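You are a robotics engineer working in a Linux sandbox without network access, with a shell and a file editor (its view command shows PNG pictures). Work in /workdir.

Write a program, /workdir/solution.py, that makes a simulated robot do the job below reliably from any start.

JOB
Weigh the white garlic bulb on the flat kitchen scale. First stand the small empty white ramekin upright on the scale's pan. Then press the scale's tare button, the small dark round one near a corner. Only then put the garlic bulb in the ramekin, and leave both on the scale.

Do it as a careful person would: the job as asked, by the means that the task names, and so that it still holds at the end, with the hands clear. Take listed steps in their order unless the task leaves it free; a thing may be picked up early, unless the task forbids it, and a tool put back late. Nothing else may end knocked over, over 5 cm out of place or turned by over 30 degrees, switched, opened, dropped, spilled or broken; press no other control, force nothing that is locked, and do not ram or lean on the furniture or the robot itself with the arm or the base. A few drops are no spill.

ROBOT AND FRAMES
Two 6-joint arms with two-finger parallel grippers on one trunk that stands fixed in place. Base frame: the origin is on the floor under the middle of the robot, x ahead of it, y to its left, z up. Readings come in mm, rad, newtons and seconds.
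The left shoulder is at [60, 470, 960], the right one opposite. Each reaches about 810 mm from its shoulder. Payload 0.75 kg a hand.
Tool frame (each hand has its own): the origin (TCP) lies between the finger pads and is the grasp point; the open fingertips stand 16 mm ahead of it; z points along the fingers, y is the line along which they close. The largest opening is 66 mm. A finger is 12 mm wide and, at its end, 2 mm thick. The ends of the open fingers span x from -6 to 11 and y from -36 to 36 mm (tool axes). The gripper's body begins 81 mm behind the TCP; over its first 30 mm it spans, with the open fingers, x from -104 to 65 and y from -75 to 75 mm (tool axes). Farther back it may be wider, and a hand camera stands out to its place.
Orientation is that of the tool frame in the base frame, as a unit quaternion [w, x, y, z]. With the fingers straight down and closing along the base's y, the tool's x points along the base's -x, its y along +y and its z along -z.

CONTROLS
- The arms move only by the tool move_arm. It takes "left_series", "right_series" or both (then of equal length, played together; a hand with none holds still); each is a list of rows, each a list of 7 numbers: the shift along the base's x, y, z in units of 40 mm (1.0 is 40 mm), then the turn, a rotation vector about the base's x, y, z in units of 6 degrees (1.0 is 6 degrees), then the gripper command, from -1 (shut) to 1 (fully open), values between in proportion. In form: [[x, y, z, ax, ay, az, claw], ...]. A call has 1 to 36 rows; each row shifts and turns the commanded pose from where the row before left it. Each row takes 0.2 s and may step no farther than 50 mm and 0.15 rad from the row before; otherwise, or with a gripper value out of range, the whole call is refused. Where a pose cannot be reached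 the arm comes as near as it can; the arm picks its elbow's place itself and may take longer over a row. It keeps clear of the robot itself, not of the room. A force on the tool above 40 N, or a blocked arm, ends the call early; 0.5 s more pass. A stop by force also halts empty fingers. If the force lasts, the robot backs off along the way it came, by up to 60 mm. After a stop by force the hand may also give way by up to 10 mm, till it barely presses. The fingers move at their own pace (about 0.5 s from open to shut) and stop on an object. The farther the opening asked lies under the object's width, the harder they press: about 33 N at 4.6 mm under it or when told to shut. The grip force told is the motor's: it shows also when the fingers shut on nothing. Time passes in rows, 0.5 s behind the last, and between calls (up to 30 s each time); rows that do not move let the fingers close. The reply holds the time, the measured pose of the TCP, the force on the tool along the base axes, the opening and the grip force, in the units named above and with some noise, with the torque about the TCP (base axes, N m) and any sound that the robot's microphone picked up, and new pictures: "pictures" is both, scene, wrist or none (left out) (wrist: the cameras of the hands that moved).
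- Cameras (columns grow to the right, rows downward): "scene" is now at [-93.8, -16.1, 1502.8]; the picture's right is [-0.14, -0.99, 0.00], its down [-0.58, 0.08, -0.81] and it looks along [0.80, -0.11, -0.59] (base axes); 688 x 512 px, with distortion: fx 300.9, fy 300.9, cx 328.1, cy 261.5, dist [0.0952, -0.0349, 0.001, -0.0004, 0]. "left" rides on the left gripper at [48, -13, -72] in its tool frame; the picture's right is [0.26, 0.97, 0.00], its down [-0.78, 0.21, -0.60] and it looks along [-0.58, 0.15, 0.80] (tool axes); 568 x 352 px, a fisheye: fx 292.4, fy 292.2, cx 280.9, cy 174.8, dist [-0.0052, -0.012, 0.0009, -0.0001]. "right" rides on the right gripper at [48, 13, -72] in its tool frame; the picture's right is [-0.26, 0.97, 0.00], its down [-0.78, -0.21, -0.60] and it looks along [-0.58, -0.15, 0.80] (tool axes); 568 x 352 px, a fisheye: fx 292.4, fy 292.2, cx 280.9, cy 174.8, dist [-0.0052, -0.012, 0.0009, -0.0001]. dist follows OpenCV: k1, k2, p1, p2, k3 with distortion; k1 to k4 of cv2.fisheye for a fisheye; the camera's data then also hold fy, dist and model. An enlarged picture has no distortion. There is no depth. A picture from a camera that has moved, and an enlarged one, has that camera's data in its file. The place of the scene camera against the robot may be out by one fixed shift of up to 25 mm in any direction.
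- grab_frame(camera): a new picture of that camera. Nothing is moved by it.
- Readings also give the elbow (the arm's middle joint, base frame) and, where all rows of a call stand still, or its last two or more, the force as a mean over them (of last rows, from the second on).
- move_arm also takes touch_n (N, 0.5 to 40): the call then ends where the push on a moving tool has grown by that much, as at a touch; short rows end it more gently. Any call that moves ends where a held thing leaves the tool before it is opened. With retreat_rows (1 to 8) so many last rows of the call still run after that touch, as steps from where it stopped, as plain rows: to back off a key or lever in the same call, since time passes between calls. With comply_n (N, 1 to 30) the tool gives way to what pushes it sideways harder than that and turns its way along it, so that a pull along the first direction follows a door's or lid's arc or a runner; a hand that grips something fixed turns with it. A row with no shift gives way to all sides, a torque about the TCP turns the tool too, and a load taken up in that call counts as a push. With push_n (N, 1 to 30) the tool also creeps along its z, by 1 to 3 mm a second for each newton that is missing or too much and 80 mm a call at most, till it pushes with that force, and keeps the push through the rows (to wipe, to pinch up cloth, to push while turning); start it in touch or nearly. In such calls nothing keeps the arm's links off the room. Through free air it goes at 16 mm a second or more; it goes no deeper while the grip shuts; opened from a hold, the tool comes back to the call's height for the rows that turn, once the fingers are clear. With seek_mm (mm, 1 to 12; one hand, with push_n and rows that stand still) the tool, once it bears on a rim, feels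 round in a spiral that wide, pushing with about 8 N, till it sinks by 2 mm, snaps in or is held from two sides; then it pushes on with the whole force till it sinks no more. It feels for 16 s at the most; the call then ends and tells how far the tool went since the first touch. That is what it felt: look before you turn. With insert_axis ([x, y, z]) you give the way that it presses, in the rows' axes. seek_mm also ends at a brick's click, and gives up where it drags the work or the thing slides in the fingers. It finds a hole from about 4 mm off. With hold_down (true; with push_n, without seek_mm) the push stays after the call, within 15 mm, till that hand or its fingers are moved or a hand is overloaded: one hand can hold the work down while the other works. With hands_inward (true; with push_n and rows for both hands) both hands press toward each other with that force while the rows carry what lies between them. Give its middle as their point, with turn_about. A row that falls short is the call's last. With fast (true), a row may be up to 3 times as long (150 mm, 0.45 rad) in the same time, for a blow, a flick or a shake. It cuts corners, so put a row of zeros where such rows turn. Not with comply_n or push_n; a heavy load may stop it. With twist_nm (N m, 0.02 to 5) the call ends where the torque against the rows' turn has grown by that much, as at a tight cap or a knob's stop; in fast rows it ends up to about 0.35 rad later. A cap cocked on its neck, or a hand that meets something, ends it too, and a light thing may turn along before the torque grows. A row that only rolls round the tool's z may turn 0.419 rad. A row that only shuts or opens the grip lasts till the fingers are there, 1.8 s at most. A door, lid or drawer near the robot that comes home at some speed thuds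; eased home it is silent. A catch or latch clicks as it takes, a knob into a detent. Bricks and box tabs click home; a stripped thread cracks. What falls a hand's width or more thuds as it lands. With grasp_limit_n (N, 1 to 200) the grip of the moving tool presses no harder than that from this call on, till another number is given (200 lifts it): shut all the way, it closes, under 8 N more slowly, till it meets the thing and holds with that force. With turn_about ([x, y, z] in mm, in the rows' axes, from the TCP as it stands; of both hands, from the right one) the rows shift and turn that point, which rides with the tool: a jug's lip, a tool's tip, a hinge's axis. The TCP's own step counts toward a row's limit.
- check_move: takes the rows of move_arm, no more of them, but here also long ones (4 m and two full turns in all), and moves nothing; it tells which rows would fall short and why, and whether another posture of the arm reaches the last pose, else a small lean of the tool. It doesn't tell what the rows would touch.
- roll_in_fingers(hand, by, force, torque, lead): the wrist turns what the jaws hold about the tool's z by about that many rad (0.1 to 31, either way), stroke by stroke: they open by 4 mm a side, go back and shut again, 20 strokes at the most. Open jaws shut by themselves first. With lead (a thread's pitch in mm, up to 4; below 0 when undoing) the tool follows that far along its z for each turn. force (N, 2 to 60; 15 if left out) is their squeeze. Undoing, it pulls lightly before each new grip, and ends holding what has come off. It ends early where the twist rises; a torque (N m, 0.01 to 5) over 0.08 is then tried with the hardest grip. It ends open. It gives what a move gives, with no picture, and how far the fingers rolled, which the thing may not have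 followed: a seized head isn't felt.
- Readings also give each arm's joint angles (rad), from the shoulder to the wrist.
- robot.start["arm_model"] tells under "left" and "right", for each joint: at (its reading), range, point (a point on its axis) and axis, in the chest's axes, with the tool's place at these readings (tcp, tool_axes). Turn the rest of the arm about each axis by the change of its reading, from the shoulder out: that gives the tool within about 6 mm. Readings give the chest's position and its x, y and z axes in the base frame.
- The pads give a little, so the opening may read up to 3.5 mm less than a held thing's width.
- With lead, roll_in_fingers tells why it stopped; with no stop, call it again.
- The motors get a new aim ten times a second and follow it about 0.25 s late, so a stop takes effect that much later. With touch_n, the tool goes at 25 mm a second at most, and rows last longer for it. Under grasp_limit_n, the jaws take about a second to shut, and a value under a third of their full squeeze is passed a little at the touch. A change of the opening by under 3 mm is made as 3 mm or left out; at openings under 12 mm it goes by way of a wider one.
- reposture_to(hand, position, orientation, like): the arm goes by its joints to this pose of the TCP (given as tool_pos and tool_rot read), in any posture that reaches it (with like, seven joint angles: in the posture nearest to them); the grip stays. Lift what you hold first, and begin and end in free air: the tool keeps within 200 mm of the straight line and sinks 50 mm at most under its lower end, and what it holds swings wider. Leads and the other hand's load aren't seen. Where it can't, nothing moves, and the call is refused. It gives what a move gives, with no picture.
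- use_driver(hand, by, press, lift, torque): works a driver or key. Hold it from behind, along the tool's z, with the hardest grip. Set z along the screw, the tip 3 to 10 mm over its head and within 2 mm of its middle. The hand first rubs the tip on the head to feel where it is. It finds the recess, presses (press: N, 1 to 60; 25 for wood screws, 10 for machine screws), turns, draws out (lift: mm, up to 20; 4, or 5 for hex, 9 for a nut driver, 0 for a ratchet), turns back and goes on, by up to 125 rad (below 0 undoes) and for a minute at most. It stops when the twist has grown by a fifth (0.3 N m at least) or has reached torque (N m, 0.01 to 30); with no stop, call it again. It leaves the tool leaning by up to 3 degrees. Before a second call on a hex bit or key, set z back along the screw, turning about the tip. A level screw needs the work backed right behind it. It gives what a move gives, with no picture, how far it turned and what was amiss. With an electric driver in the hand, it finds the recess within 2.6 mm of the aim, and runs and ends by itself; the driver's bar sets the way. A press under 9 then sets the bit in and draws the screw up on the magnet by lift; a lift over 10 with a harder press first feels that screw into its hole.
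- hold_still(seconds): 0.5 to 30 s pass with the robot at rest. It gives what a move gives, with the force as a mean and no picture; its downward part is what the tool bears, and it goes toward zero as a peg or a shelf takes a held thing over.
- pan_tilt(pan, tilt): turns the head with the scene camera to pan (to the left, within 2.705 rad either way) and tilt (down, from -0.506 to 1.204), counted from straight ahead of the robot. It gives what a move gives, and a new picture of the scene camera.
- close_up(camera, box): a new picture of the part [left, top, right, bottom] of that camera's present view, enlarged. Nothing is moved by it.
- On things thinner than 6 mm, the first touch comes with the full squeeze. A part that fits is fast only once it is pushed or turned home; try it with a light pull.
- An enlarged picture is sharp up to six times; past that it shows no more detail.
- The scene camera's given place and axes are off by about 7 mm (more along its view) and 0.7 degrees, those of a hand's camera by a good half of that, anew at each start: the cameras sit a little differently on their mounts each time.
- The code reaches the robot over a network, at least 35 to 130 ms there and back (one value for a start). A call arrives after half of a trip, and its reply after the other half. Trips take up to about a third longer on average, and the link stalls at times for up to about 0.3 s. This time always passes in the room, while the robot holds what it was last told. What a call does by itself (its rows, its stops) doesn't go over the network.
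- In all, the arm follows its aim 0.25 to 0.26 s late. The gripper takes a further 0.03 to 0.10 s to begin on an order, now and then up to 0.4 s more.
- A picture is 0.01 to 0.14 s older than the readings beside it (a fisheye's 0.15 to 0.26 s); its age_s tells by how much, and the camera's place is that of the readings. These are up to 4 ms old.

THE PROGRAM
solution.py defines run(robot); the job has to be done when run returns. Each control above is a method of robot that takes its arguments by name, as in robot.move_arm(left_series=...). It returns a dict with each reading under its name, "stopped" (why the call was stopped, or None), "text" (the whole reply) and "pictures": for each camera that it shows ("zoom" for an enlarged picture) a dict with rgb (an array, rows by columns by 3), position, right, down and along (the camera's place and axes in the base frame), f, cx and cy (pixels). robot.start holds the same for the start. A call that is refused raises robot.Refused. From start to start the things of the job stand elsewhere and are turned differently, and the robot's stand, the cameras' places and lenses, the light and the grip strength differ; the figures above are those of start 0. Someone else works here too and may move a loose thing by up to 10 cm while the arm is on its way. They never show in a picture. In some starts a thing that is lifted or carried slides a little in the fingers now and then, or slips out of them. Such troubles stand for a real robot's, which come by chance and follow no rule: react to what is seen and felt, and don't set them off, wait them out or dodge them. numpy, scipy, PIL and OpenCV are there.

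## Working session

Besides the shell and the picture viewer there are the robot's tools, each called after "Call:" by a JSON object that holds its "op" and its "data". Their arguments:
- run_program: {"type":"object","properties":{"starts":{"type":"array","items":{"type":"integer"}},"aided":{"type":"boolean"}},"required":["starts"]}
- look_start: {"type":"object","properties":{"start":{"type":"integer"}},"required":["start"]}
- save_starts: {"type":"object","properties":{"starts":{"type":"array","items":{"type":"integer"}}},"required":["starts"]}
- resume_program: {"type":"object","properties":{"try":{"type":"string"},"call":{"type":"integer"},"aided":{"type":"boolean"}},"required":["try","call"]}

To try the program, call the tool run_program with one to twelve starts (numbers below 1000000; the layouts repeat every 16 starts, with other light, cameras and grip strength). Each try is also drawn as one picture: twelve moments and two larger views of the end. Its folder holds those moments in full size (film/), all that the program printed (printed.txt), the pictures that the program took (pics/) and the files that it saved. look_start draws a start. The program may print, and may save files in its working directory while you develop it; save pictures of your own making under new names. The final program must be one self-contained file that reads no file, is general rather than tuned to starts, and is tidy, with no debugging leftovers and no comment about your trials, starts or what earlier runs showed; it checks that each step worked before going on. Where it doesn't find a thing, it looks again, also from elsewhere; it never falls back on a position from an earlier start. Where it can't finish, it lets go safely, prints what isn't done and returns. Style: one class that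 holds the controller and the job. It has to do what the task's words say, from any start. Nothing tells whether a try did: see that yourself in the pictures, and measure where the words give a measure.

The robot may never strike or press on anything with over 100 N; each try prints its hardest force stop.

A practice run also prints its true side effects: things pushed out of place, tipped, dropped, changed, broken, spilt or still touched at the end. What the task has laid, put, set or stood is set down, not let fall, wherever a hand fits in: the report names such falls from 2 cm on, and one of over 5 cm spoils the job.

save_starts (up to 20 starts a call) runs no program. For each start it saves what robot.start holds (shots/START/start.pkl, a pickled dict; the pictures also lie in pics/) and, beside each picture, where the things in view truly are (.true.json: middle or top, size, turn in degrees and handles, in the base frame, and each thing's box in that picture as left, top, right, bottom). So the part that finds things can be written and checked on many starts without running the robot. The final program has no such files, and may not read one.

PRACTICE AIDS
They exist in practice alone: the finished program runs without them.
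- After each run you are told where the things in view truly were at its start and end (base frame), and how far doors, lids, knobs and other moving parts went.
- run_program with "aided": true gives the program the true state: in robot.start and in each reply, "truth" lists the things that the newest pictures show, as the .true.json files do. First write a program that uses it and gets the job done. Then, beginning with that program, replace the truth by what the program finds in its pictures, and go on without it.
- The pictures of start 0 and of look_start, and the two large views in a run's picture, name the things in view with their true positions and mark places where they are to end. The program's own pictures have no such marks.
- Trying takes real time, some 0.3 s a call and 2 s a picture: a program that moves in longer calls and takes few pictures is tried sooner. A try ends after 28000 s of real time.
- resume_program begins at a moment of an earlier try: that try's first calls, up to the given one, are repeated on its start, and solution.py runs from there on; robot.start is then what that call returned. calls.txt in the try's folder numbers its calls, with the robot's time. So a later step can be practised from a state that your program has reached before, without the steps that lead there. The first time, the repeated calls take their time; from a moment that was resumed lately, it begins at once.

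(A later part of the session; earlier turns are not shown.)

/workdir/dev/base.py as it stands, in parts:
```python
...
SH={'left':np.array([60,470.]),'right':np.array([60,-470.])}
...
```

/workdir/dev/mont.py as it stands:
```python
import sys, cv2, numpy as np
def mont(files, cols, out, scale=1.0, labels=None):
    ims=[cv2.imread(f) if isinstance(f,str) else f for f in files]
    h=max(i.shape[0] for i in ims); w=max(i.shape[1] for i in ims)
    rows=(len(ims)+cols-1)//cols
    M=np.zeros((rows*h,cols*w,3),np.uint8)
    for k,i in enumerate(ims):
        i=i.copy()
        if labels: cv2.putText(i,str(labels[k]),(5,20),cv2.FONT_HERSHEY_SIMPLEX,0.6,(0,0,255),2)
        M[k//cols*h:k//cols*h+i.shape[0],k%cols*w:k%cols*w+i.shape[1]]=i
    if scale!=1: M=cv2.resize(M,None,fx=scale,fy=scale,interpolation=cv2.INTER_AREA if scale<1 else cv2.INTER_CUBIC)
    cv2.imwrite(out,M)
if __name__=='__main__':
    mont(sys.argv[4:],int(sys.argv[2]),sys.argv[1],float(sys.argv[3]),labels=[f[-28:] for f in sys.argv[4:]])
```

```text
 right t 17.1 cmd [ 453.3  -95.6 1055.2] err [-0.9 -4.3 27.7] rot [-0.6  2.1 -0. ] F [13.8, 12.0, 8.7] w 42.8 0.1 None
 right t 18.2 cmd [ 458.5  -89.8 1010.9] err [-1.1 -3.6 20. ] rot [-1.1  2.7 -0.1] F [26.4, 23.9, 11.7] w 42.8 0.0 None
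 right t 19.3 cmd [ 447.5 -102.  1104.4] err [ 0.9 -0.1 -4.8] rot [0.2 1.  0.4] F [-10.9, -9.4, -5.8] w 42.8 0.2 None
 right t 22.3 cmd [ 330. -470. 1150.] err [ 7.3  2.  -4. ] rot [1.  0.8 0.2] F [14.1, 1.0, 8.4] w 65.9 0.0 None
 left t 24.7 cmd [ 526.2  192.7 1085.4] err [-1.6  3.6  0.9] rot [-0.6  1.   0.2] F [-23.9, 13.2, -13.8] w 0.0 23.6 None
 left t 25.6 cmd [ 535.   187.5 1036.5] err [  1.4   1.1 -19.4] rot [0.6 2.8 0.1] F [28.0, -16.5, 7.7] w 0.0 23.9 None
 left t 26.6 cmd [542.8 182.8 992.4] err [ -1.    2.6 -12.1] rot [0.1 2.1 0. ] F [18.5, -11.3, 5.3] w 0.0 23.6 None
 left t 27.9 cmd [ 526.2  192.7 1085.4] err [ 0.   2.  -6.3] rot [-0.2  1.2 -0.2] F [-18.3, 11.7, -12.3] w 0.0 23.7 None
 left t 30.4 cmd [ 330.  470. 1150.] err [ 5.2 -0.2  0.6] rot [-0.8  0.6 -0.2] F [12.8, -0.6, 7.3] w 65.5 0.0 None

start 23: the program ran to its end; ended at 33 s after 27 calls; force stops 0; side effects: none; picture: runs/006_start23/film.png
truly, at the start (base frame, mm): ramekin middle [484.0, -111.0, 923.0], turned -98.0 degrees; kitchen scale pan top [402.0, 70.0, 918.0], turned 90.0 degrees; kitchen scale tare button middle [506.0, 125.0, 919.0], slid to -0.0 (shut 0.0, open 2.0); garlic bulb middle [383.0, -160.0, 926.0], turned 99.0 degrees; kitchen scale middle [420.0, 70.0, 909.0], turned 90.0 degrees; tomato middle [380.0, -350.0, 925.0], turned 90.0 degrees; serving spoon middle [669.0, -49.0, 955.0], turned 93.0 degrees
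truly, at the end (base frame, mm): ramekin middle [484.0, -111.0, 923.0], turned -98.0 degrees; kitchen scale pan top [402.0, 70.0, 918.0], turned 90.0 degrees; kitchen scale tare button middle [506.0, 125.0, 919.0], slid to -0.0 (shut 0.0, open 2.0); garlic bulb middle [383.0, -160.0, 926.0], turned 99.0 degrees; dough ball middle [412.0, 501.0, 919.0]; tomato middle [380.0, -350.0, 925.0], turned 90.0 degrees; dough ball middle [525.0, 429.0, 922.0]; dough ball middle [506.0, 603.0, 918.0]; baking tray middle [563.0, 468.0, 913.0], turned 139.0 degrees; dough ball middle [619.0, 521.0, 918.0]; dough ball middle [617.0, 331.0, 917.0]; dough ball middle [715.0, 429.0, 917.0]
truly, parts that move: kitchen scale tare button slides from 0 (shut) to 2 (open) mm: -0 at the start, -0 to -0 on the way, -0 at the end
['ramekin', 'kitchen scale pan', 'kitchen scale tare button', 'garlic bulb', 'kitchen scale', 'tomato', 'serving spoon', 'dough ball', 'baking tray']
 right t 8.2 cmd [ 361.7 -180.4 1093.4] err [-4.3 -6.1  0.1] rot [ 0.2  0.9 -0.4] F [-9.7, -9.8, -6.6] w 65.9 0.0 None
 right t 9.2 cmd [ 368.  -174.4 1044.2] err [-1.9 -3.2  5.3] rot [ 0.8  0.2 -0.3] F [0.3, 0.9, 5.5] w 65.9 0.1 None
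 right t 10.4 cmd [ 373.6 -169.   999.9] err [-1.9 -3.4  5.2] rot [ 0.8  0.2 -0.3] F [1.4, -0.2, 5.9] w 65.9 0.1 None
 right t 11.8 cmd [ 361.7 -180.4 1093.4] err [  0.7  -0.3 -16.9] rot [-0.8  1.9 -0.1] F [1.7, 0.6, -7.8] w 65.9 0.0 None
 right t 14.3 cmd [ 330. -470. 1150.] err [ 4.   1.1 -4.9] rot [0.9 1.1 0.3] F [1.7, 1.4, -7.9] w 65.9 0.0 None
 right t 16.9 cmd [ 488.6 -162.1 1104.4] err [ 1.  -3.6 -1.5] rot [ 0.4  0.9 -0.4] F [-20.2, -13.6, -13.4] w 42.9 0.1 None
 right t 17.9 cmd [ 495.2 -156.5 1055.2] err [  4.3  -0.2 -21.6] rot [-0.8  2.9 -0. ] F [26.6, 18.2, 9.1] w 42.9 0.1 None
 right t 19.1 cmd [ 501.2 -151.5 1010.9] err [  1.5  -2.3 -16.8] rot [-0.5  2.3 -0.1] F [20.7, 14.0, 6.2] w 42.9 0.1 None
 right t 20.5 cmd [ 488.6 -162.1 1104.4] err [-0.8 -1.8 -1.4] rot [0.4 0.7 0.3] F [-20.7, -14.0, -13.1] w 42.9 0.0 None
 right t 23.1 cmd [ 330. -470. 1150.] err [ 5.8 -0.4 -1.8] rot [0.9 0.8 0.1] F [13.5, -0.1, 8.4] w 65.9 0.1 None
 left t 26.0 cmd [ 482.7  143.1 1086.4] err [-1.7  3.6 -0.5] rot [-0.5  1.2  0.2] F [-24.2, 19.4, -16.2] w 0.0 15.8 None
 left t 27.0 cmd [ 489.5  137.7 1037.2] err [ -0.2   1.4 -10.4] rot [0.1 2.1 0.2] F [18.4, -13.0, 8.9] w 0.0 15.9 None
 left t 28.2 cmd [495.7 133.  992.9] err [-1.1  2.2 -1. ] rot [-0.5  1.3  0.1] F [9.2, -7.2, 7.7] w 0.0 15.7 None
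 left t 29.7 cmd [ 482.7  143.1 1086.4] err [-0.6  1.3 -0.7] rot [-0.6  1.1 -0.3] F [-23.9, 19.0, -15.2] w 0.0 16.3 None
 left t 32.5 cmd [ 330.  470. 1150.] err [ 6.3 -1.1  2.5] rot [-1.   0.5 -0.3] F [13.3, -0.2, 8.0] w 65.6 0.0 None

start 24: the program ran to its end; ended at 30 s after 27 calls; force stops 0; side effects: none; picture: runs/006_start24/film.png
truly, at the start (base frame, mm): ramekin middle [522.0, -90.0, 923.0], turned 89.0 degrees; kitchen scale pan top [452.0, 70.0, 918.0], turned 90.0 degrees; kitchen scale tare button middle [556.0, 125.0, 919.0], slid to -0.0 (shut 0.0, open 2.0); garlic bulb middle [516.0, -259.0, 926.0], turned 151.0 degrees; tomato middle [430.0, -350.0, 925.0], turned 90.0 degrees; kitchen scale middle [470.0, 70.0, 909.0], turned 90.0 degrees
truly, at the end (base frame, mm): ramekin middle [522.0, -90.0, 923.0], turned 89.0 degrees; kitchen scale pan top [452.0, 70.0, 918.0], turned 90.0 degrees; kitchen scale tare button middle [556.0, 125.0, 919.0], slid to -0.0 (shut 0.0, open 2.0); garlic bulb middle [516.0, -259.0, 926.0], turned 151.0 degrees; dough ball middle [462.0, 501.0, 919.0]; tomato middle [430.0, -350.0, 925.0], turned 90.0 degrees; dough ball middle [575.0, 429.0, 922.0]; dough ball middle [556.0, 603.0, 918.0]; baking tray middle [613.0, 468.0, 913.0], turned 139.0 degrees; dough ball middle [669.0, 521.0, 918.0]; dough ball middle [667.0, 331.0, 917.0]
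truly, parts that move: kitchen scale tare button slides from 0 (shut) to 2 (open) mm: -0 at the start, -0 to -0 on the way, -0 at the end
['ramekin', 'kitchen scale pan', 'kitchen scale tare button', 'garlic bulb', 'tomato', 'kitchen scale', 'dough ball', 'baking tray']
 right t 7.5 cmd [ 489.2 -271.4 1093.4] err [-2.2 -2.1 -0.7] rot [ 0.5  1.1 -0.2] F [-17.6, -8.0, -10.7] w 65.9 0.0 None
 right t 8.4 cmd [ 497.1 -267.8 1044.2] err [ 0.8 -0.2  5.7] rot [ 0.8  0.3 -0.1] F [3.6, 1.7, 7.0] w 65.9 0.0 None
 right t 9.5 cmd [ 504.2 -264.5  999.9] err [-0.8 -0.4  5.2] rot [0.8 0.2 0. ] F [3.0, 1.0, 7.1] w 65.9 0.2 None
 right t 10.8 cmd [ 489.2 -271.4 1093.4] err [  2.4   0.3 -16.7] rot [-0.3  2.3  0.2] F [-2.0, -1.0, -9.0] w 65.9 0.1 None
 right t 12.9 cmd [ 330. -470. 1150.] err [6.9 1.  1.2] rot [0.8 0.6 0.2] F [12.9, 0.7, 8.1] w 65.9 0.2 None
 right t 15.7 cmd [ 510.2 -154.1 1099.5] err [-0.7 -3.8 -2.1] rot [ 0.4  1.  -0.2] F [-23.4, -16.3, -15.3] w 42.8 0.0 None
 right t 16.6 cmd [ 521.5 -144.8 1051.7] err [ 0.6 -2.8  4.1] rot [ 0.6  0.4 -0.2] F [4.9, 2.6, 7.8] w 42.8 0.0 None
 right t 17.7 cmd [ 531.7 -136.4 1008.7] err [ 0.8 -3.6  3.1] rot [ 0.6  0.4 -0.2] F [5.1, 2.4, 7.4] w 42.8 0.1 None
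 right t 18.9 cmd [ 510.2 -154.1 1099.5] err [  3.2   0.3 -14.8] rot [-0.4  1.8 -0. ] F [-9.9, -7.0, -11.2] w 42.8 0.0 None
 right t 21.7 cmd [ 330. -470. 1150.] err [5.2 2.1 1.7] rot [1.  0.2 0.3] F [13.4, 0.1, 9.3] w 65.9 0.0 None
 left t 24.2 cmd [ 511.6  155.9 1080.2] err [-1.8  2.9  1.9] rot [-0.4  1.1  0.1] F [-20.0, 15.1, -13.1] w 0.0 26.1 None
 left t 25.4 cmd [ 524.7  146.8 1032.8] err [-0.6  1.7  5.1] rot [-0.5  0.5 -0.2] F [3.7, -2.7, 7.5] w 0.0 25.6 None
 left t 26.4 cmd [536.4 138.6 990.1] err [-0.8  2.2  5.3] rot [-0.5  0.5 -0.2] F [3.4, -2.5, 6.6] w 0.0 26.0 None
 left t 27.6 cmd [ 511.6  155.9 1080.2] err [  1.9  -0.5 -22.9] rot [ 0.9  2.6 -0.4] F [0.2, 0.4, -8.3] w 0.0 25.8 None
 left t 30.4 cmd [ 330.  470. 1150.] err [ 5.8 -0.4  0.8] rot [-1.1  0.3 -0.2] F [12.5, -0.5, 7.9] w 65.9 0.1 None

start 25: the program ran to its end; ended at 32 s after 27 calls; force stops 0; side effects: none; picture: runs/006_start25/film.png
truly, at the start (base frame, mm): ramekin middle [394.0, -181.0, 923.0], turned -7.0 degrees; kitchen scale pan top [452.0, 120.0, 918.0], turned 90.0 degrees; kitchen scale tare button middle [556.0, 175.0, 919.0], slid to -0.0 (shut 0.0, open 2.0); garlic bulb middle [576.0, -170.0, 926.0], turned -171.0 degrees; kitchen scale middle [470.0, 120.0, 909.0], turned 90.0 degrees; tomato middle [430.0, -300.0, 925.0], turned 90.0 degrees
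truly, at the end (base frame, mm): ramekin middle [394.0, -181.0, 923.0], turned -7.0 degrees; kitchen scale pan top [452.0, 120.0, 918.0], turned 90.0 degrees; kitchen scale tare button middle [556.0, 175.0, 919.0], slid to -0.0 (shut 0.0, open 2.0); garlic bulb middle [576.0, -170.0, 926.0], turned -171.0 degrees; dough ball middle [461.0, 551.0, 919.0]; tomato middle [430.0, -300.0, 925.0], turned 90.0 degrees; dough ball middle [575.0, 479.0, 922.0]; dough ball middle [556.0, 654.0, 918.0]; baking tray middle [613.0, 518.0, 913.0], turned 139.0 degrees; dough ball middle [666.0, 381.0, 917.0]; dough ball middle [669.0, 571.0, 918.0]; kitchen scale middle [470.0, 120.0, 909.0], turned 90.0 degrees
truly, parts that move: kitchen scale tare button slides from 0 (shut) to 2 (open) mm: -0 at the start, -0 to -0 on the way, -0 at the end
['ramekin', 'kitchen scale pan', 'kitchen scale tare button', 'garlic bulb', 'kitchen scale', 'tomato', 'dough ball', 'baking tray']
 right t 8.4 cmd [ 533.7 -194.6 1088.8] err [-3.4 -5.6 -0.6] rot [ 0.7  1.2 -0.2] F [-22.0, -12.8, -14.4] w 66.0 0.1 None
 right t 9.4 cmd [ 546.2 -187.4 1040.9] err [-2.3 -5.3  3.6] rot [0.8 0.6 0.2] F [4.5, 4.6, 8.2] w 66.0 0.1 None
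 right t 10.6 cmd [ 557.3 -180.8  997.8] err [-1.5 -5.9  3.8] rot [0.7 0.7 0.1] F [5.7, 3.5, 6.5] w 66.0 0.0 None
 right t 12.0 cmd [ 533.7 -194.6 1088.8] err [  4.4  -1.6 -24.2] rot [-0.4  2.7  0.3] F [-3.0, -1.0, -9.3] w 66.0 0.1 None
 right t 14.6 cmd [ 330. -470. 1150.] err [ 6.1 -2.8  0. ] rot [1.1 0.2 0. ] F [13.0, 0.4, 9.2] w 66.0 0.0 None
 right t 16.9 cmd [ 399.2 -232.1 1104.4] err [-4.2 -7.6  1.3] rot [ 0.6  1.2 -0.4] F [-12.3, -8.0, -8.3] w 43.0 0.0 None
 right t 17.9 cmd [ 405.7 -226.4 1055.2] err [-3.1 -4.9  9.7] rot [ 1.3  0.4 -0.2] F [2.7, 1.8, 8.5] w 43.0 0.0 None
 right t 19.1 cmd [ 411.6 -221.3 1010.9] err [-3.1 -4.1  6.2] rot [ 1.1  0.5 -0.2] F [2.3, 1.5, 6.6] w 43.0 0.1 None
 right t 20.5 cmd [ 399.2 -232.1 1104.4] err [ -0.6   0.1 -12.9] rot [0.1 2.3 0.2] F [-2.0, -0.7, -9.1] w 43.0 0.1 None
 right t 22.8 cmd [ 330. -470. 1150.] err [ 3.1 -2.5 -1.4] rot [1.1 0.9 0.2] F [4.1, 0.7, -3.8] w 66.0 0.0 None
 left t 25.2 cmd [ 526.2  192.7 1085.4] err [-2.7  3.5  3. ] rot [-0.6  0.9  0.4] F [-21.3, 12.7, -13.2] w 0.0 20.4 None
 left t 26.4 cmd [ 535.   187.5 1036.5] err [ -0.7   1.8 -17.9] rot [ 0.5  2.6 -0.2] F [25.7, -16.1, 7.0] w 0.0 20.4 None
 left t 27.6 cmd [542.8 182.8 992.4] err [-1.6  2.6 -5. ] rot [-0.3  1.3 -0.2] F [12.7, -8.4, 6.2] w 0.0 20.9 None
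 left t 29.0 cmd [ 526.2  192.7 1085.4] err [1.2 0.9 0.3] rot [-0.6  0.6 -0.2] F [-23.3, 13.4, -12.3] w 0.0 20.7 None
 left t 31.6 cmd [ 330.  470. 1150.] err [4.1 2.7 1.7] rot [-0.9  0.3 -0.1] F [11.0, -0.7, 7.7] w 65.8 0.0 None

start 26: the program ran to its end; ended at 33 s after 27 calls; force stops 0; side effects: none; picture: runs/006_start26/film.png
truly, at the start (base frame, mm): ramekin middle [438.0, -69.0, 923.0], turned 60.0 degrees; kitchen scale pan top [452.0, 120.0, 918.0], turned 90.0 degrees; kitchen scale tare button middle [556.0, 175.0, 919.0], slid to -0.0 (shut 0.0, open 2.0); garlic bulb middle [505.0, -196.0, 926.0], turned -178.0 degrees; kitchen scale middle [470.0, 120.0, 909.0], turned 90.0 degrees; tomato middle [430.0, -300.0, 925.0], turned 90.0 degrees
truly, at the end (base frame, mm): ramekin middle [438.0, -69.0, 923.0], turned 60.0 degrees; kitchen scale pan top [452.0, 120.0, 918.0], turned 90.0 degrees; kitchen scale tare button middle [556.0, 175.0, 919.0], slid to -0.0 (shut 0.0, open 2.0); garlic bulb middle [505.0, -196.0, 926.0], turned -178.0 degrees; dough ball middle [462.0, 551.0, 919.0]; tomato middle [430.0, -300.0, 925.0], turned 90.0 degrees; dough ball middle [575.0, 479.0, 922.0]; dough ball middle [556.0, 653.0, 918.0]; baking tray middle [613.0, 518.0, 913.0], turned 139.0 degrees; dough ball middle [667.0, 381.0, 917.0]; dough ball middle [669.0, 571.0, 918.0]; kitchen scale middle [470.0, 120.0, 909.0], turned 90.0 degrees
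truly, parts that move: kitchen scale tare button slides from 0 (shut) to 2 (open) mm: -0 at the start, -0 to -0 on the way, -0 at the end
['ramekin', 'kitchen scale pan', 'kitchen scale tare button', 'garlic bulb', 'kitchen scale', 'tomato', 'dough ball', 'baking tray']
 right t 8.2 cmd [ 479.9 -211.5 1093.4] err [-2.1 -5.3  0.6] rot [ 0.6  1.  -0.3] F [-16.3, -10.3, -11.9] w 66.0 0.1 None
 right t 9.3 cmd [ 487.3 -206.9 1044.2] err [-1.4 -4.7  5.2] rot [ 0.8  0.7 -0.2] F [2.0, 1.7, 7.0] w 66.0 0.0 None
 right t 10.4 cmd [ 493.9 -202.8  999.9] err [-1.  -4.8  5.7] rot [ 0.8  0.7 -0.3] F [2.3, 1.1, 6.0] w 66.0 0.0 None
 right t 11.9 cmd [ 479.9 -211.5 1093.4] err [  1.3  -2.7 -12. ] rot [-0.2  2.3  0.1] F [-2.6, -1.8, -6.7] w 66.0 0.1 None
 right t 14.4 cmd [ 330. -470. 1150.] err [ 4.7 -0.2  2.9] rot [1.  0.6 0. ] F [11.4, 1.3, 6.6] w 66.0 0.1 None
 right t 17.2 cmd [ 448.3 -119.3 1104.4] err [-0.1 -3.7  2.2] rot [ 0.4  1.1 -0.5] F [-17.8, -16.4, -12.9] w 42.9 0.1 None
 right t 18.3 cmd [ 454.3 -113.  1055.2] err [  1.8  -2.1 -14.3] rot [-0.8  2.7 -0.4] F [21.9, 18.8, 8.7] w 42.9 0.0 None
 right t 19.6 cmd [ 459.6 -107.3 1010.9] err [ 0.7 -3.9 -9.8] rot [-0.4  2.3 -0.4] F [18.3, 14.1, 6.1] w 42.9 0.1 None
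 right t 21.0 cmd [ 448.3 -119.3 1104.4] err [ 0.1 -1.7  1.1] rot [ 0.5  1.  -0. ] F [-17.7, -16.2, -13.2] w 42.9 0.1 None
 right t 23.9 cmd [ 330. -470. 1150.] err [5.  0.7 2.2] rot [1.1 0.6 0.3] F [12.5, 0.8, 6.7] w 66.0 0.1 None
 left t 26.3 cmd [ 526.2  192.7 1085.4] err [-1.2  4.4 -4.4] rot [-0.3  1.   0.1] F [-22.0, 12.6, -13.7] w 0.0 25.9 None
 left t 27.4 cmd [ 535.   187.5 1036.5] err [  2.    2.2 -20.4] rot [0.6 2.5 0.1] F [28.0, -15.9, 8.7] w 0.0 25.9 None
 left t 28.8 cmd [542.8 182.8 992.4] err [ 0.4  2.7 -8.2] rot [-0.   1.6  0.2] F [16.3, -9.1, 5.9] w 0.0 25.6 None
 left t 30.2 cmd [ 526.2  192.7 1085.4] err [-1.5  2.7 -1.8] rot [-0.4  0.6 -0.3] F [-23.8, 14.6, -13.2] w 0.0 26.0 None
 left t 32.9 cmd [ 330.  470. 1150.] err [ 3.5 -1.   1.2] rot [-0.9  0.3 -0.2] F [11.1, -1.2, 8.4] w 66.0 0.0 None

start 31: the program ran to its end; ended at 31 s after 27 calls; force stops 0; side effects: none; picture: runs/006_start31/film.png
truly, at the start (base frame, mm): ramekin middle [469.0, 24.0, 923.0], turned -34.0 degrees; kitchen scale pan top [452.0, 220.0, 918.0], turned 90.0 degrees; kitchen scale tare button middle [556.0, 275.0, 919.0], slid to -0.0 (shut 0.0, open 2.0); garlic bulb middle [477.0, -94.0, 926.0], turned -8.0 degrees; tomato middle [430.0, -200.0, 925.0], turned 90.0 degrees; kitchen scale middle [470.0, 220.0, 909.0], turned 90.0 degrees
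truly, at the end (base frame, mm): ramekin middle [469.0, 24.0, 923.0], turned -34.0 degrees; kitchen scale pan top [452.0, 220.0, 918.0], turned 90.0 degrees; kitchen scale tare button middle [556.0, 275.0, 919.0], slid to -0.0 (shut 0.0, open 2.0); garlic bulb middle [477.0, -94.0, 926.0], turned -8.0 degrees; dough ball middle [462.0, 651.0, 919.0]; dough ball middle [575.0, 579.0, 922.0]; tomato middle [430.0, -200.0, 925.0], turned 90.0 degrees; kitchen scale middle [470.0, 220.0, 909.0], turned 90.0 degrees; baking tray middle [613.0, 618.0, 913.0], turned 139.0 degrees; dough ball middle [667.0, 481.0, 917.0]; dough ball middle [556.0, 753.0, 918.0]
truly, parts that move: kitchen scale tare button slides from 0 (shut) to 2 (open) mm: -0 at the start, -0 to -0 on the way, -0 at the end
['ramekin', 'kitchen scale pan', 'kitchen scale tare button', 'garlic bulb', 'tomato', 'kitchen scale', 'dough ball', 'baking tray']
 right t 8.0 cmd [ 455.1 -113.8 1093.4] err [ 0.8 -4.7  1.9] rot [ 0.6  0.8 -0.2] F [-19.9, -17.4, -15.2] w 66.0 0.0 None
 right t 8.9 cmd [ 461.5 -108.  1044.2] err [  3.8  -0.7 -14.6] rot [-0.5  2.3 -0. ] F [23.8, 21.6, 9.7] w 66.0 0.1 None
 right t 9.9 cmd [ 467.3 -102.7  999.9] err [ -0.3  -4.1 -18. ] rot [-0.8  2.7 -0.1] F [23.1, 20.3, 4.5] w 66.0 0.1 None
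 right t 11.3 cmd [ 455.1 -113.8 1093.4] err [ 0.4 -4.1 -0. ] rot [0.4 1.2 0.3] F [-20.7, -18.7, -15.5] w 66.0 0.0 None
 right t 14.0 cmd [ 330. -470. 1150.] err [4.8 0.1 1.4] rot [1.1 0.3 0.1] F [13.8, 0.6, 8.7] w 66.0 0.1 None
 left t 16.8 cmd [ 463.    92.7 1097.9] err [-0.6  5.7 -2.4] rot [-0.4  0.7  0.1] F [-18.3, 15.6, -12.6] w 43.0 0.1 None
 left t 17.8 cmd [ 473.8   80.9 1050.6] err [0.5 4.1 4.1] rot [-0.5  0.4  0. ] F [3.4, -1.5, 6.5] w 43.0 0.0 None
 left t 18.8 cmd [ 483.6   70.2 1008. ] err [-0.9  3.9  2.2] rot [-0.6  0.4 -0. ] F [3.2, -2.1, 6.3] w 43.0 0.0 None
 left t 20.0 cmd [ 463.    92.7 1097.9] err [  1.6  -0.6 -25.3] rot [ 1.2  2.3 -0.4] F [0.7, -0.3, -7.1] w 43.0 0.1 None
 left t 23.0 cmd [ 330.  470. 1150.] err [ 5.7 -2.5 -0.6] rot [-0.7  0.3 -0.1] F [12.5, -0.9, 7.7] w 66.0 0.1 None
 left t 25.1 cmd [ 528.5  285.8 1086.4] err [-5.1  4.  -1.1] rot [-0.7  0.9  0.3] F [-18.2, 8.3, -9.1] w 0.0 24.7 None
 left t 26.1 cmd [ 536.6  282.6 1037.2] err [-2.   2.3  3.5] rot [-0.9  0.1  0.2] F [3.7, 0.2, 7.0] w 0.0 24.1 None
 left t 27.1 cmd [543.9 279.8 992.9] err [-2.6  2.4  2.9] rot [-0.9  0.1  0.2] F [3.3, -1.3, 6.5] w 0.0 23.9 None
 left t 28.4 cmd [ 528.5  285.8 1086.4] err [  1.7  -0.5 -22.2] rot [ 0.   2.3 -0.1] F [-0.4, 1.0, -7.5] w 0.0 23.7 None
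 left t 30.5 cmd [ 330.  470. 1150.] err [ 4.5 -0.8 -2.3] rot [-0.8  0.3 -0.3] F [11.6, -1.4, 7.7] w 65.7 0.1 None
```

```bash
cd /workdir; cat > dev/an2.py <<'E'
import pickle, numpy as np, sys, glob
sys.path.insert(0,'dev')
from base import *
np.set_printoptions(suppress=True,linewidth=200,precision=2)
class Arm:
    def __init__(s,m):
        s.k=[0,1,3,4,5,6]; s.at=np.array(m['at'])[s.k]; s.pt=np.array(m['point'])[s.k]+[0,0,960]; s.ax=np.array(m['axis'])[s.k]
        s.tcp=np.array(m['tcp'])+[0,0,960]; s.R=Rot.from_matrix(np.array(m['tool_axes']).T).as_matrix()
    def fk(s,q):
        R=np.eye(3); t=np.zeros(3); ax=[];pt=[]
        for i in range(6):
            ax.append(R@s.ax[i]); pt.append(R@s.pt[i]+t)
            Q=Rot.from_rotvec(ax[-1]*(q[i]-s.at[i])).as_matrix(); R=Q@R; t=Q@(t-pt[-1])+pt[-1]
        p=R@s.tcp+t; ax=np.array(ax)
        return p,R@s.R,np.vstack([np.cross(ax,p-np.array(pt)).T,ax.T])
    def ik(s,p,R,q):
        q=q.copy()
        for _ in range(20):
            a,B,J=s.fk(q); q+=np.clip(np.linalg.solve(J,np.r_[p-a,Rot.from_matrix(R@B.T).as_rotvec()]),-.1,.1)
        return q
if __name__=='__main__':
  for st in (16,17,23):
    log=dict(pickle.load(open(f'runs/006_start{st}/log.pkl','rb')))
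    A={h:Arm(log['model'][h]) for h in SH}; prev={}
    print(st)
    for h,p,R,q,pos,F in log['J']:
        q=np.array(q)[A[h].k]; c=A[h].ik(p,R,q)
        print(h[0],'fkerr',A[h].fk(q)[0]-pos,'q',q,'dc',np.degrees(c-prev.get(h,c)).round(0),'q-c',np.degrees(q-c)); prev[h]=c
E
python3 dev/an2.py
cat > dev/show.py <<'E'
import pickle, sys, glob, cv2
sys.path.insert(0,'/workdir/dev')
from mont import mont
pat,key,out,cols,sc=sys.argv[1:6]
ims=[];lab=[]
for d in sorted(glob.glob(pat)):
    for tag,r in pickle.load(open(d+'/log.pkl','rb')):
        if all(k in tag for k in key.split(',')) and isinstance(r,dict) and 'pictures' in r:
            ims.append(list(r['pictures'].values())[0]['rgb'][...,::-1]); lab.append(d.split('start')[-1]+' '+tag[-9:])
mont(ims,int(cols),out,float(sc),lab)
E
python3 dev/show.py 'runs/006_*' 'W garlic,75' dev/m1.png 4 0.7;  python3 dev/show.py 'runs/006_*' 'over' dev/m2.png 3 0.8
```

```text
16
r fkerr [-0.3   0.26  0.19] q [ 0.74  0.1   1.35 -0.01  1.53  0.01] dc [0. 0. 0. 0. 0. 0.] q-c [ 0.05 -0.68  1.18 -0.29  0.3   0.62]
r fkerr [ 0.2  -0.25  0.03] q [ 0.74  0.12  1.48 -0.01  1.37  0.01] dc [ 0.  1.  8. -0. -9.  0.] q-c [ 0.05 -0.66  0.39 -0.4   0.1   0.33]
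r fkerr [ 0.39 -0.19  0.35] q [ 0.74  0.15  1.58 -0.01  1.23  0.  ] dc [ 0.  2.  5. -0. -8.  0.] q-c [ 0.05 -0.99  1.1  -0.4  -0.28  0.22]
r fkerr [0.3  0.13 0.14] q [ 0.74  0.13  1.37 -0.01  1.51  0.  ] dc [ -0.  -4. -13.   0.  17.  -0.] q-c [ 0.05  0.99  2.04 -0.4  -1.02  0.16]
r fkerr [ 0.32  0.38 -0.06] q [ 0.01 -0.23  1.54 -0.01  1.85 -0.  ] dc [-42. -21.  12.   0.  19.  -0.] q-c [ 0.4   1.4   0.06 -0.29 -0.17 -0.07]
r fkerr [ 0.26  0.01 -0.28] q [ 0.68  0.46  0.88  0.03  1.41 -0.08] dc [ 39.  41. -39.   2. -25.  -5.] q-c [-0.02 -0.42  1.69 -0.53 -0.52  0.45]
r fkerr [ 0.27 -0.34  0.24] q [ 0.68  0.51  0.93  0.03  1.29 -0.08] dc [ 0.  3.  4. -0. -7. -0.] q-c [-0.05 -0.47  0.78 -0.5  -0.3   0.5 ]
r fkerr [ 0.1  -0.06  0.29] q [ 0.68  0.59  0.94  0.03  1.21 -0.08] dc [ 0.  4.  1. -0. -5. -0.] q-c [-0.1  -0.14  0.29 -0.38 -0.08  0.45]
r fkerr [ 0.42 -0.1  -0.22] q [ 0.68  0.5   0.88  0.03  1.4  -0.08] dc [-0. -7. -5.  0. 12.  0.] q-c [ 0.15  2.1   1.51 -0.42 -1.09  0.28]
r fkerr [-0.12  0.37  0.05] q [ 0.01 -0.24  1.54 -0.    1.85  0.01] dc [-39. -41.  39.  -2.  25.   5.] q-c [ 0.58  0.77  0.06 -0.17 -0.29  0.45]
l fkerr [0.33 0.44 0.21] q [ 0.52  0.61  0.59  0.02  1.75 -0.  ] dc [0. 0. 0. 0. 0. 0.] q-c [-0.73 -0.7   1.24  0.97  0.15 -0.08]
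l fkerr [-0.15  0.15 -0.35] q [ 0.53  0.62  0.8   0.02  1.56 -0.01] dc [ -0.  -2.  13.   0. -11.   0.] q-c [-0.56  1.64  0.77  0.97  0.12 -0.25]
l fkerr [-0.31  0.18 -0.19] q [ 0.53  0.62  0.9   0.02  1.43 -0.01] dc [-0.  1.  7.  0. -8.  0.] q-c [-0.44  0.38  0.11  0.97  0.32 -0.53]
l fkerr [ 0.28  0.75 -0.19] q [ 0.53  0.6   0.6   0.02  1.74 -0.01] dc [  0.   1. -19.  -0.  19.  -0.] q-c [-0.67 -1.1   2.05  0.97 -0.71 -0.48]
l fkerr [ 0.24 -0.31 -0.34] q [-0.   -0.22  1.51  0.02  1.86 -0.01] dc [-31. -50.  56.   0.   6.   0.] q-c [-0.13  2.07 -1.93  0.91  0.3  -0.25]
17
r fkerr [ 0.04  0.16 -0.22] q [ 0.66  0.01  1.45  0.02  1.52 -0.01] dc [0. 0. 0. 0. 0. 0.] q-c [-0.74 -0.71  0.28  1.09  1.13 -0.24]
r fkerr [ 0.01 -0.27  0.42] q [ 0.66  0.03  1.57  0.02  1.36 -0.01] dc [-0.  1.  8. -0. -9.  0.] q-c [-0.74 -0.89 -0.49  1.09  1.22 -0.52]
r fkerr [-0.13  0.13 -0.34] q [ 0.66  0.07  1.67  0.02  1.23 -0.01] dc [-0.  2.  5. -0. -8.  0.] q-c [-0.74 -1.03 -0.26  1.21  1.18 -0.75]
r fkerr [ 0.16 -0.16 -0.65] q [ 0.66  0.04  1.45  0.02  1.51 -0.01] dc [  0.  -4. -13.   0.  17.  -0.] q-c [-0.74  1.29  0.28  1.21  0.33 -0.75]
r fkerr [-0.39  0.17  0.28] q [-0.01 -0.24  1.53  0.02  1.87 -0.01] dc [-39. -16.   5.   0.  20.   0.] q-c [-0.52  0.98 -0.49  1.21  0.64 -0.47]
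r fkerr [-0.31  0.12 -0.4 ] q [ 0.81  0.17  1.21  0.04  1.6  -0.1 ] dc [ 47.  25. -20.   1. -15.  -6.] q-c [-0.61 -0.64  0.48  1.1   0.87 -0.04]
r fkerr [-0.    0.21  0.16] q [ 0.82  0.18  1.34  0.04  1.45 -0.11] dc [ 0.  1.  9. -0. -9. -0.] q-c [-0.51 -0.8  -0.27  1.11  1.09 -0.17]
r fkerr [-0.24 -0.23  0.08] q [ 0.82  0.21  1.45  0.04  1.31 -0.11] dc [ 0.  2.  6.  0. -8. -0.] q-c [-0.61 -0.92  0.04  1.1   0.89 -0.49]
r fkerr [-0.32  0.45  0.12] q [ 0.82  0.21  1.2   0.04  1.59 -0.11] dc [ -0.  -3. -14.   0.  17.   0.] q-c [-0.38  1.48  0.31  1.1   0.24 -0.56]
r fkerr [-0.19 -0.02  0.12] q [-0.02 -0.24  1.53  0.02  1.87 -0.02] dc [-47. -25.  20.  -1.  15.   6.] q-c [-0.97  1.04 -0.49  1.32  0.7  -0.87]
l fkerr [-0.19  0.12  0.09] q [ 0.62  0.24  1.16  0.02  1.58 -0.01] dc [0. 0. 0. 0. 0. 0.] q-c [-0.88 -0.69  0.41  1.09  1.04 -0.53]
l fkerr [-0.05  0.01  0.58] q [ 0.63  0.26  1.29  0.02  1.42 -0.01] dc [-0.  1.  8. -0. -9.  0.] q-c [-0.77 -0.9  -0.3   1.09  0.91 -0.76]
l fkerr [ 0.    0.35 -0.51] q [ 0.63  0.29  1.39  0.02  1.28 -0.02] dc [-0.  2.  5. -0. -7.  0.] q-c [-0.77 -0.94  0.04  1.09  0.8  -0.87]
l fkerr [ 0.03  0.13 -0.11] q [ 0.63  0.28  1.16  0.02  1.56 -0.01] dc [  0.  -3. -13.   0.  16.  -0.] q-c [-0.71  1.54  0.41  1.09  0.24 -0.76]
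l fkerr [-0.05  0.18  0.04] q [-0.01 -0.23  1.51  0.02  1.87 -0.01] dc [-37. -29.  22.   0.  17.   0.] q-c [-0.7   1.26 -1.52  0.98  0.69 -0.53]
23
r fkerr [-0.03 -0.33  0.35] q [ 0.75  0.07  1.38  0.01  1.52 -0.  ] dc [0. 0. 0. 0. 0. 0.] q-c [-0.61 -1.18  1.38  0.8   0.27 -0.05]
r fkerr [-0.24 -0.13 -0.18] q [ 0.76  0.09  1.5   0.01  1.37 -0.01] dc [ 0.  1.  8.  0. -9. -0.] q-c [-0.44 -0.99  0.35  0.69  0.3  -0.23]
r fkerr [-0.14 -0.07 -0.27] q [ 0.76  0.13  1.6   0.01  1.23 -0.01] dc [ 0.  2.  5.  0. -8. -0.] q-c [-0.44 -1.13  0.61  0.69  0.13 -0.23]
r fkerr [-0.16 -0.38 -0.07] q [ 0.76  0.11  1.39  0.01  1.51 -0.01] dc [ -0.  -4. -13.  -0.  17.   0.] q-c [-0.44  1.11  1.61  0.69 -0.65 -0.34]
r fkerr [-0.28  0.11 -0.  ] q [-0.01 -0.23  1.54  0.02  1.86 -0.01] dc [-44. -20.  10.  -0.  19.  -0.] q-c [-0.39  1.26 -0.21  0.92  0.24 -0.45]
r fkerr [-0.22  0.53  0.04] q [ 0.61  0.63  0.49  0.03  1.86 -0.08] dc [ 35.  51. -61.   1.   0.  -5.] q-c [-0.64 -0.05  0.35  0.9   0.18  0.09]
r fkerr [ 0.05 -0.47  0.22] q [ 0.61  0.61  0.76  0.03  1.65 -0.09] dc [  0.  -4.  17.  -0. -13.  -0.] q-c [-0.67  2.72 -0.81  0.95  0.81 -0.25]
r fkerr [-0.07  0.09  0.42] q [ 0.61  0.59  0.92  0.03  1.49 -0.09] dc [ 0.  0.  8. -0. -8. -0.] q-c [-0.63  1.62  0.16  0.96  0.26 -0.54]
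r fkerr [-0.08 -0.02 -0.42] q [ 0.61  0.62  0.5   0.03  1.85 -0.09] dc [ -0.   4. -25.   0.  21.   0.] q-c [-0.47 -0.51  1.27  1.01 -0.28 -0.48]
r fkerr [-0.05  0.41  0.08] q [-0.01 -0.23  1.52  0.02  1.86 -0.01] dc [-35. -51.  61.  -1.  -0.   5.] q-c [-0.67  1.43 -1.01  0.98  0.3  -0.51]
l fkerr [-0.17  0.35 -0.01] q [ 0.65  0.6   0.6   0.02  1.78 -0.  ] dc [0. 0. 0. 0. 0. 0.] q-c [-0.71 -0.81  1.49  1.31 -0.04 -0.13]
l fkerr [-0.38 -0.31 -0.5 ] q [ 0.65  0.59  0.81  0.02  1.59 -0.01] dc [  0.  -2.  14.  -0. -11.   0.] q-c [-0.53  1.05  0.12  1.32  0.62 -0.24]
l fkerr [-0.55 -0.27  0.07] q [ 0.65  0.59  0.93  0.02  1.46 -0.01] dc [ 0.  1.  7. -0. -8.  0.] q-c [-0.53  0.07 -0.03  1.32  0.77 -0.47]
l fkerr [-0.12 -0.2   0.19] q [ 0.65  0.62  0.57  0.02  1.79 -0.01] dc [ -0.   1. -21.   0.  19.  -0.] q-c [-0.53  0.22 -0.34  1.31  0.65 -0.36]
l fkerr [-0.08 -0.17 -0.18] q [-0.01 -0.23  1.5   0.02  1.87 -0.01] dc [-38. -50.  55.  -0.   4.  -0.] q-c [-0.57  1.66 -2.04  1.2   0.98 -0.64]
```

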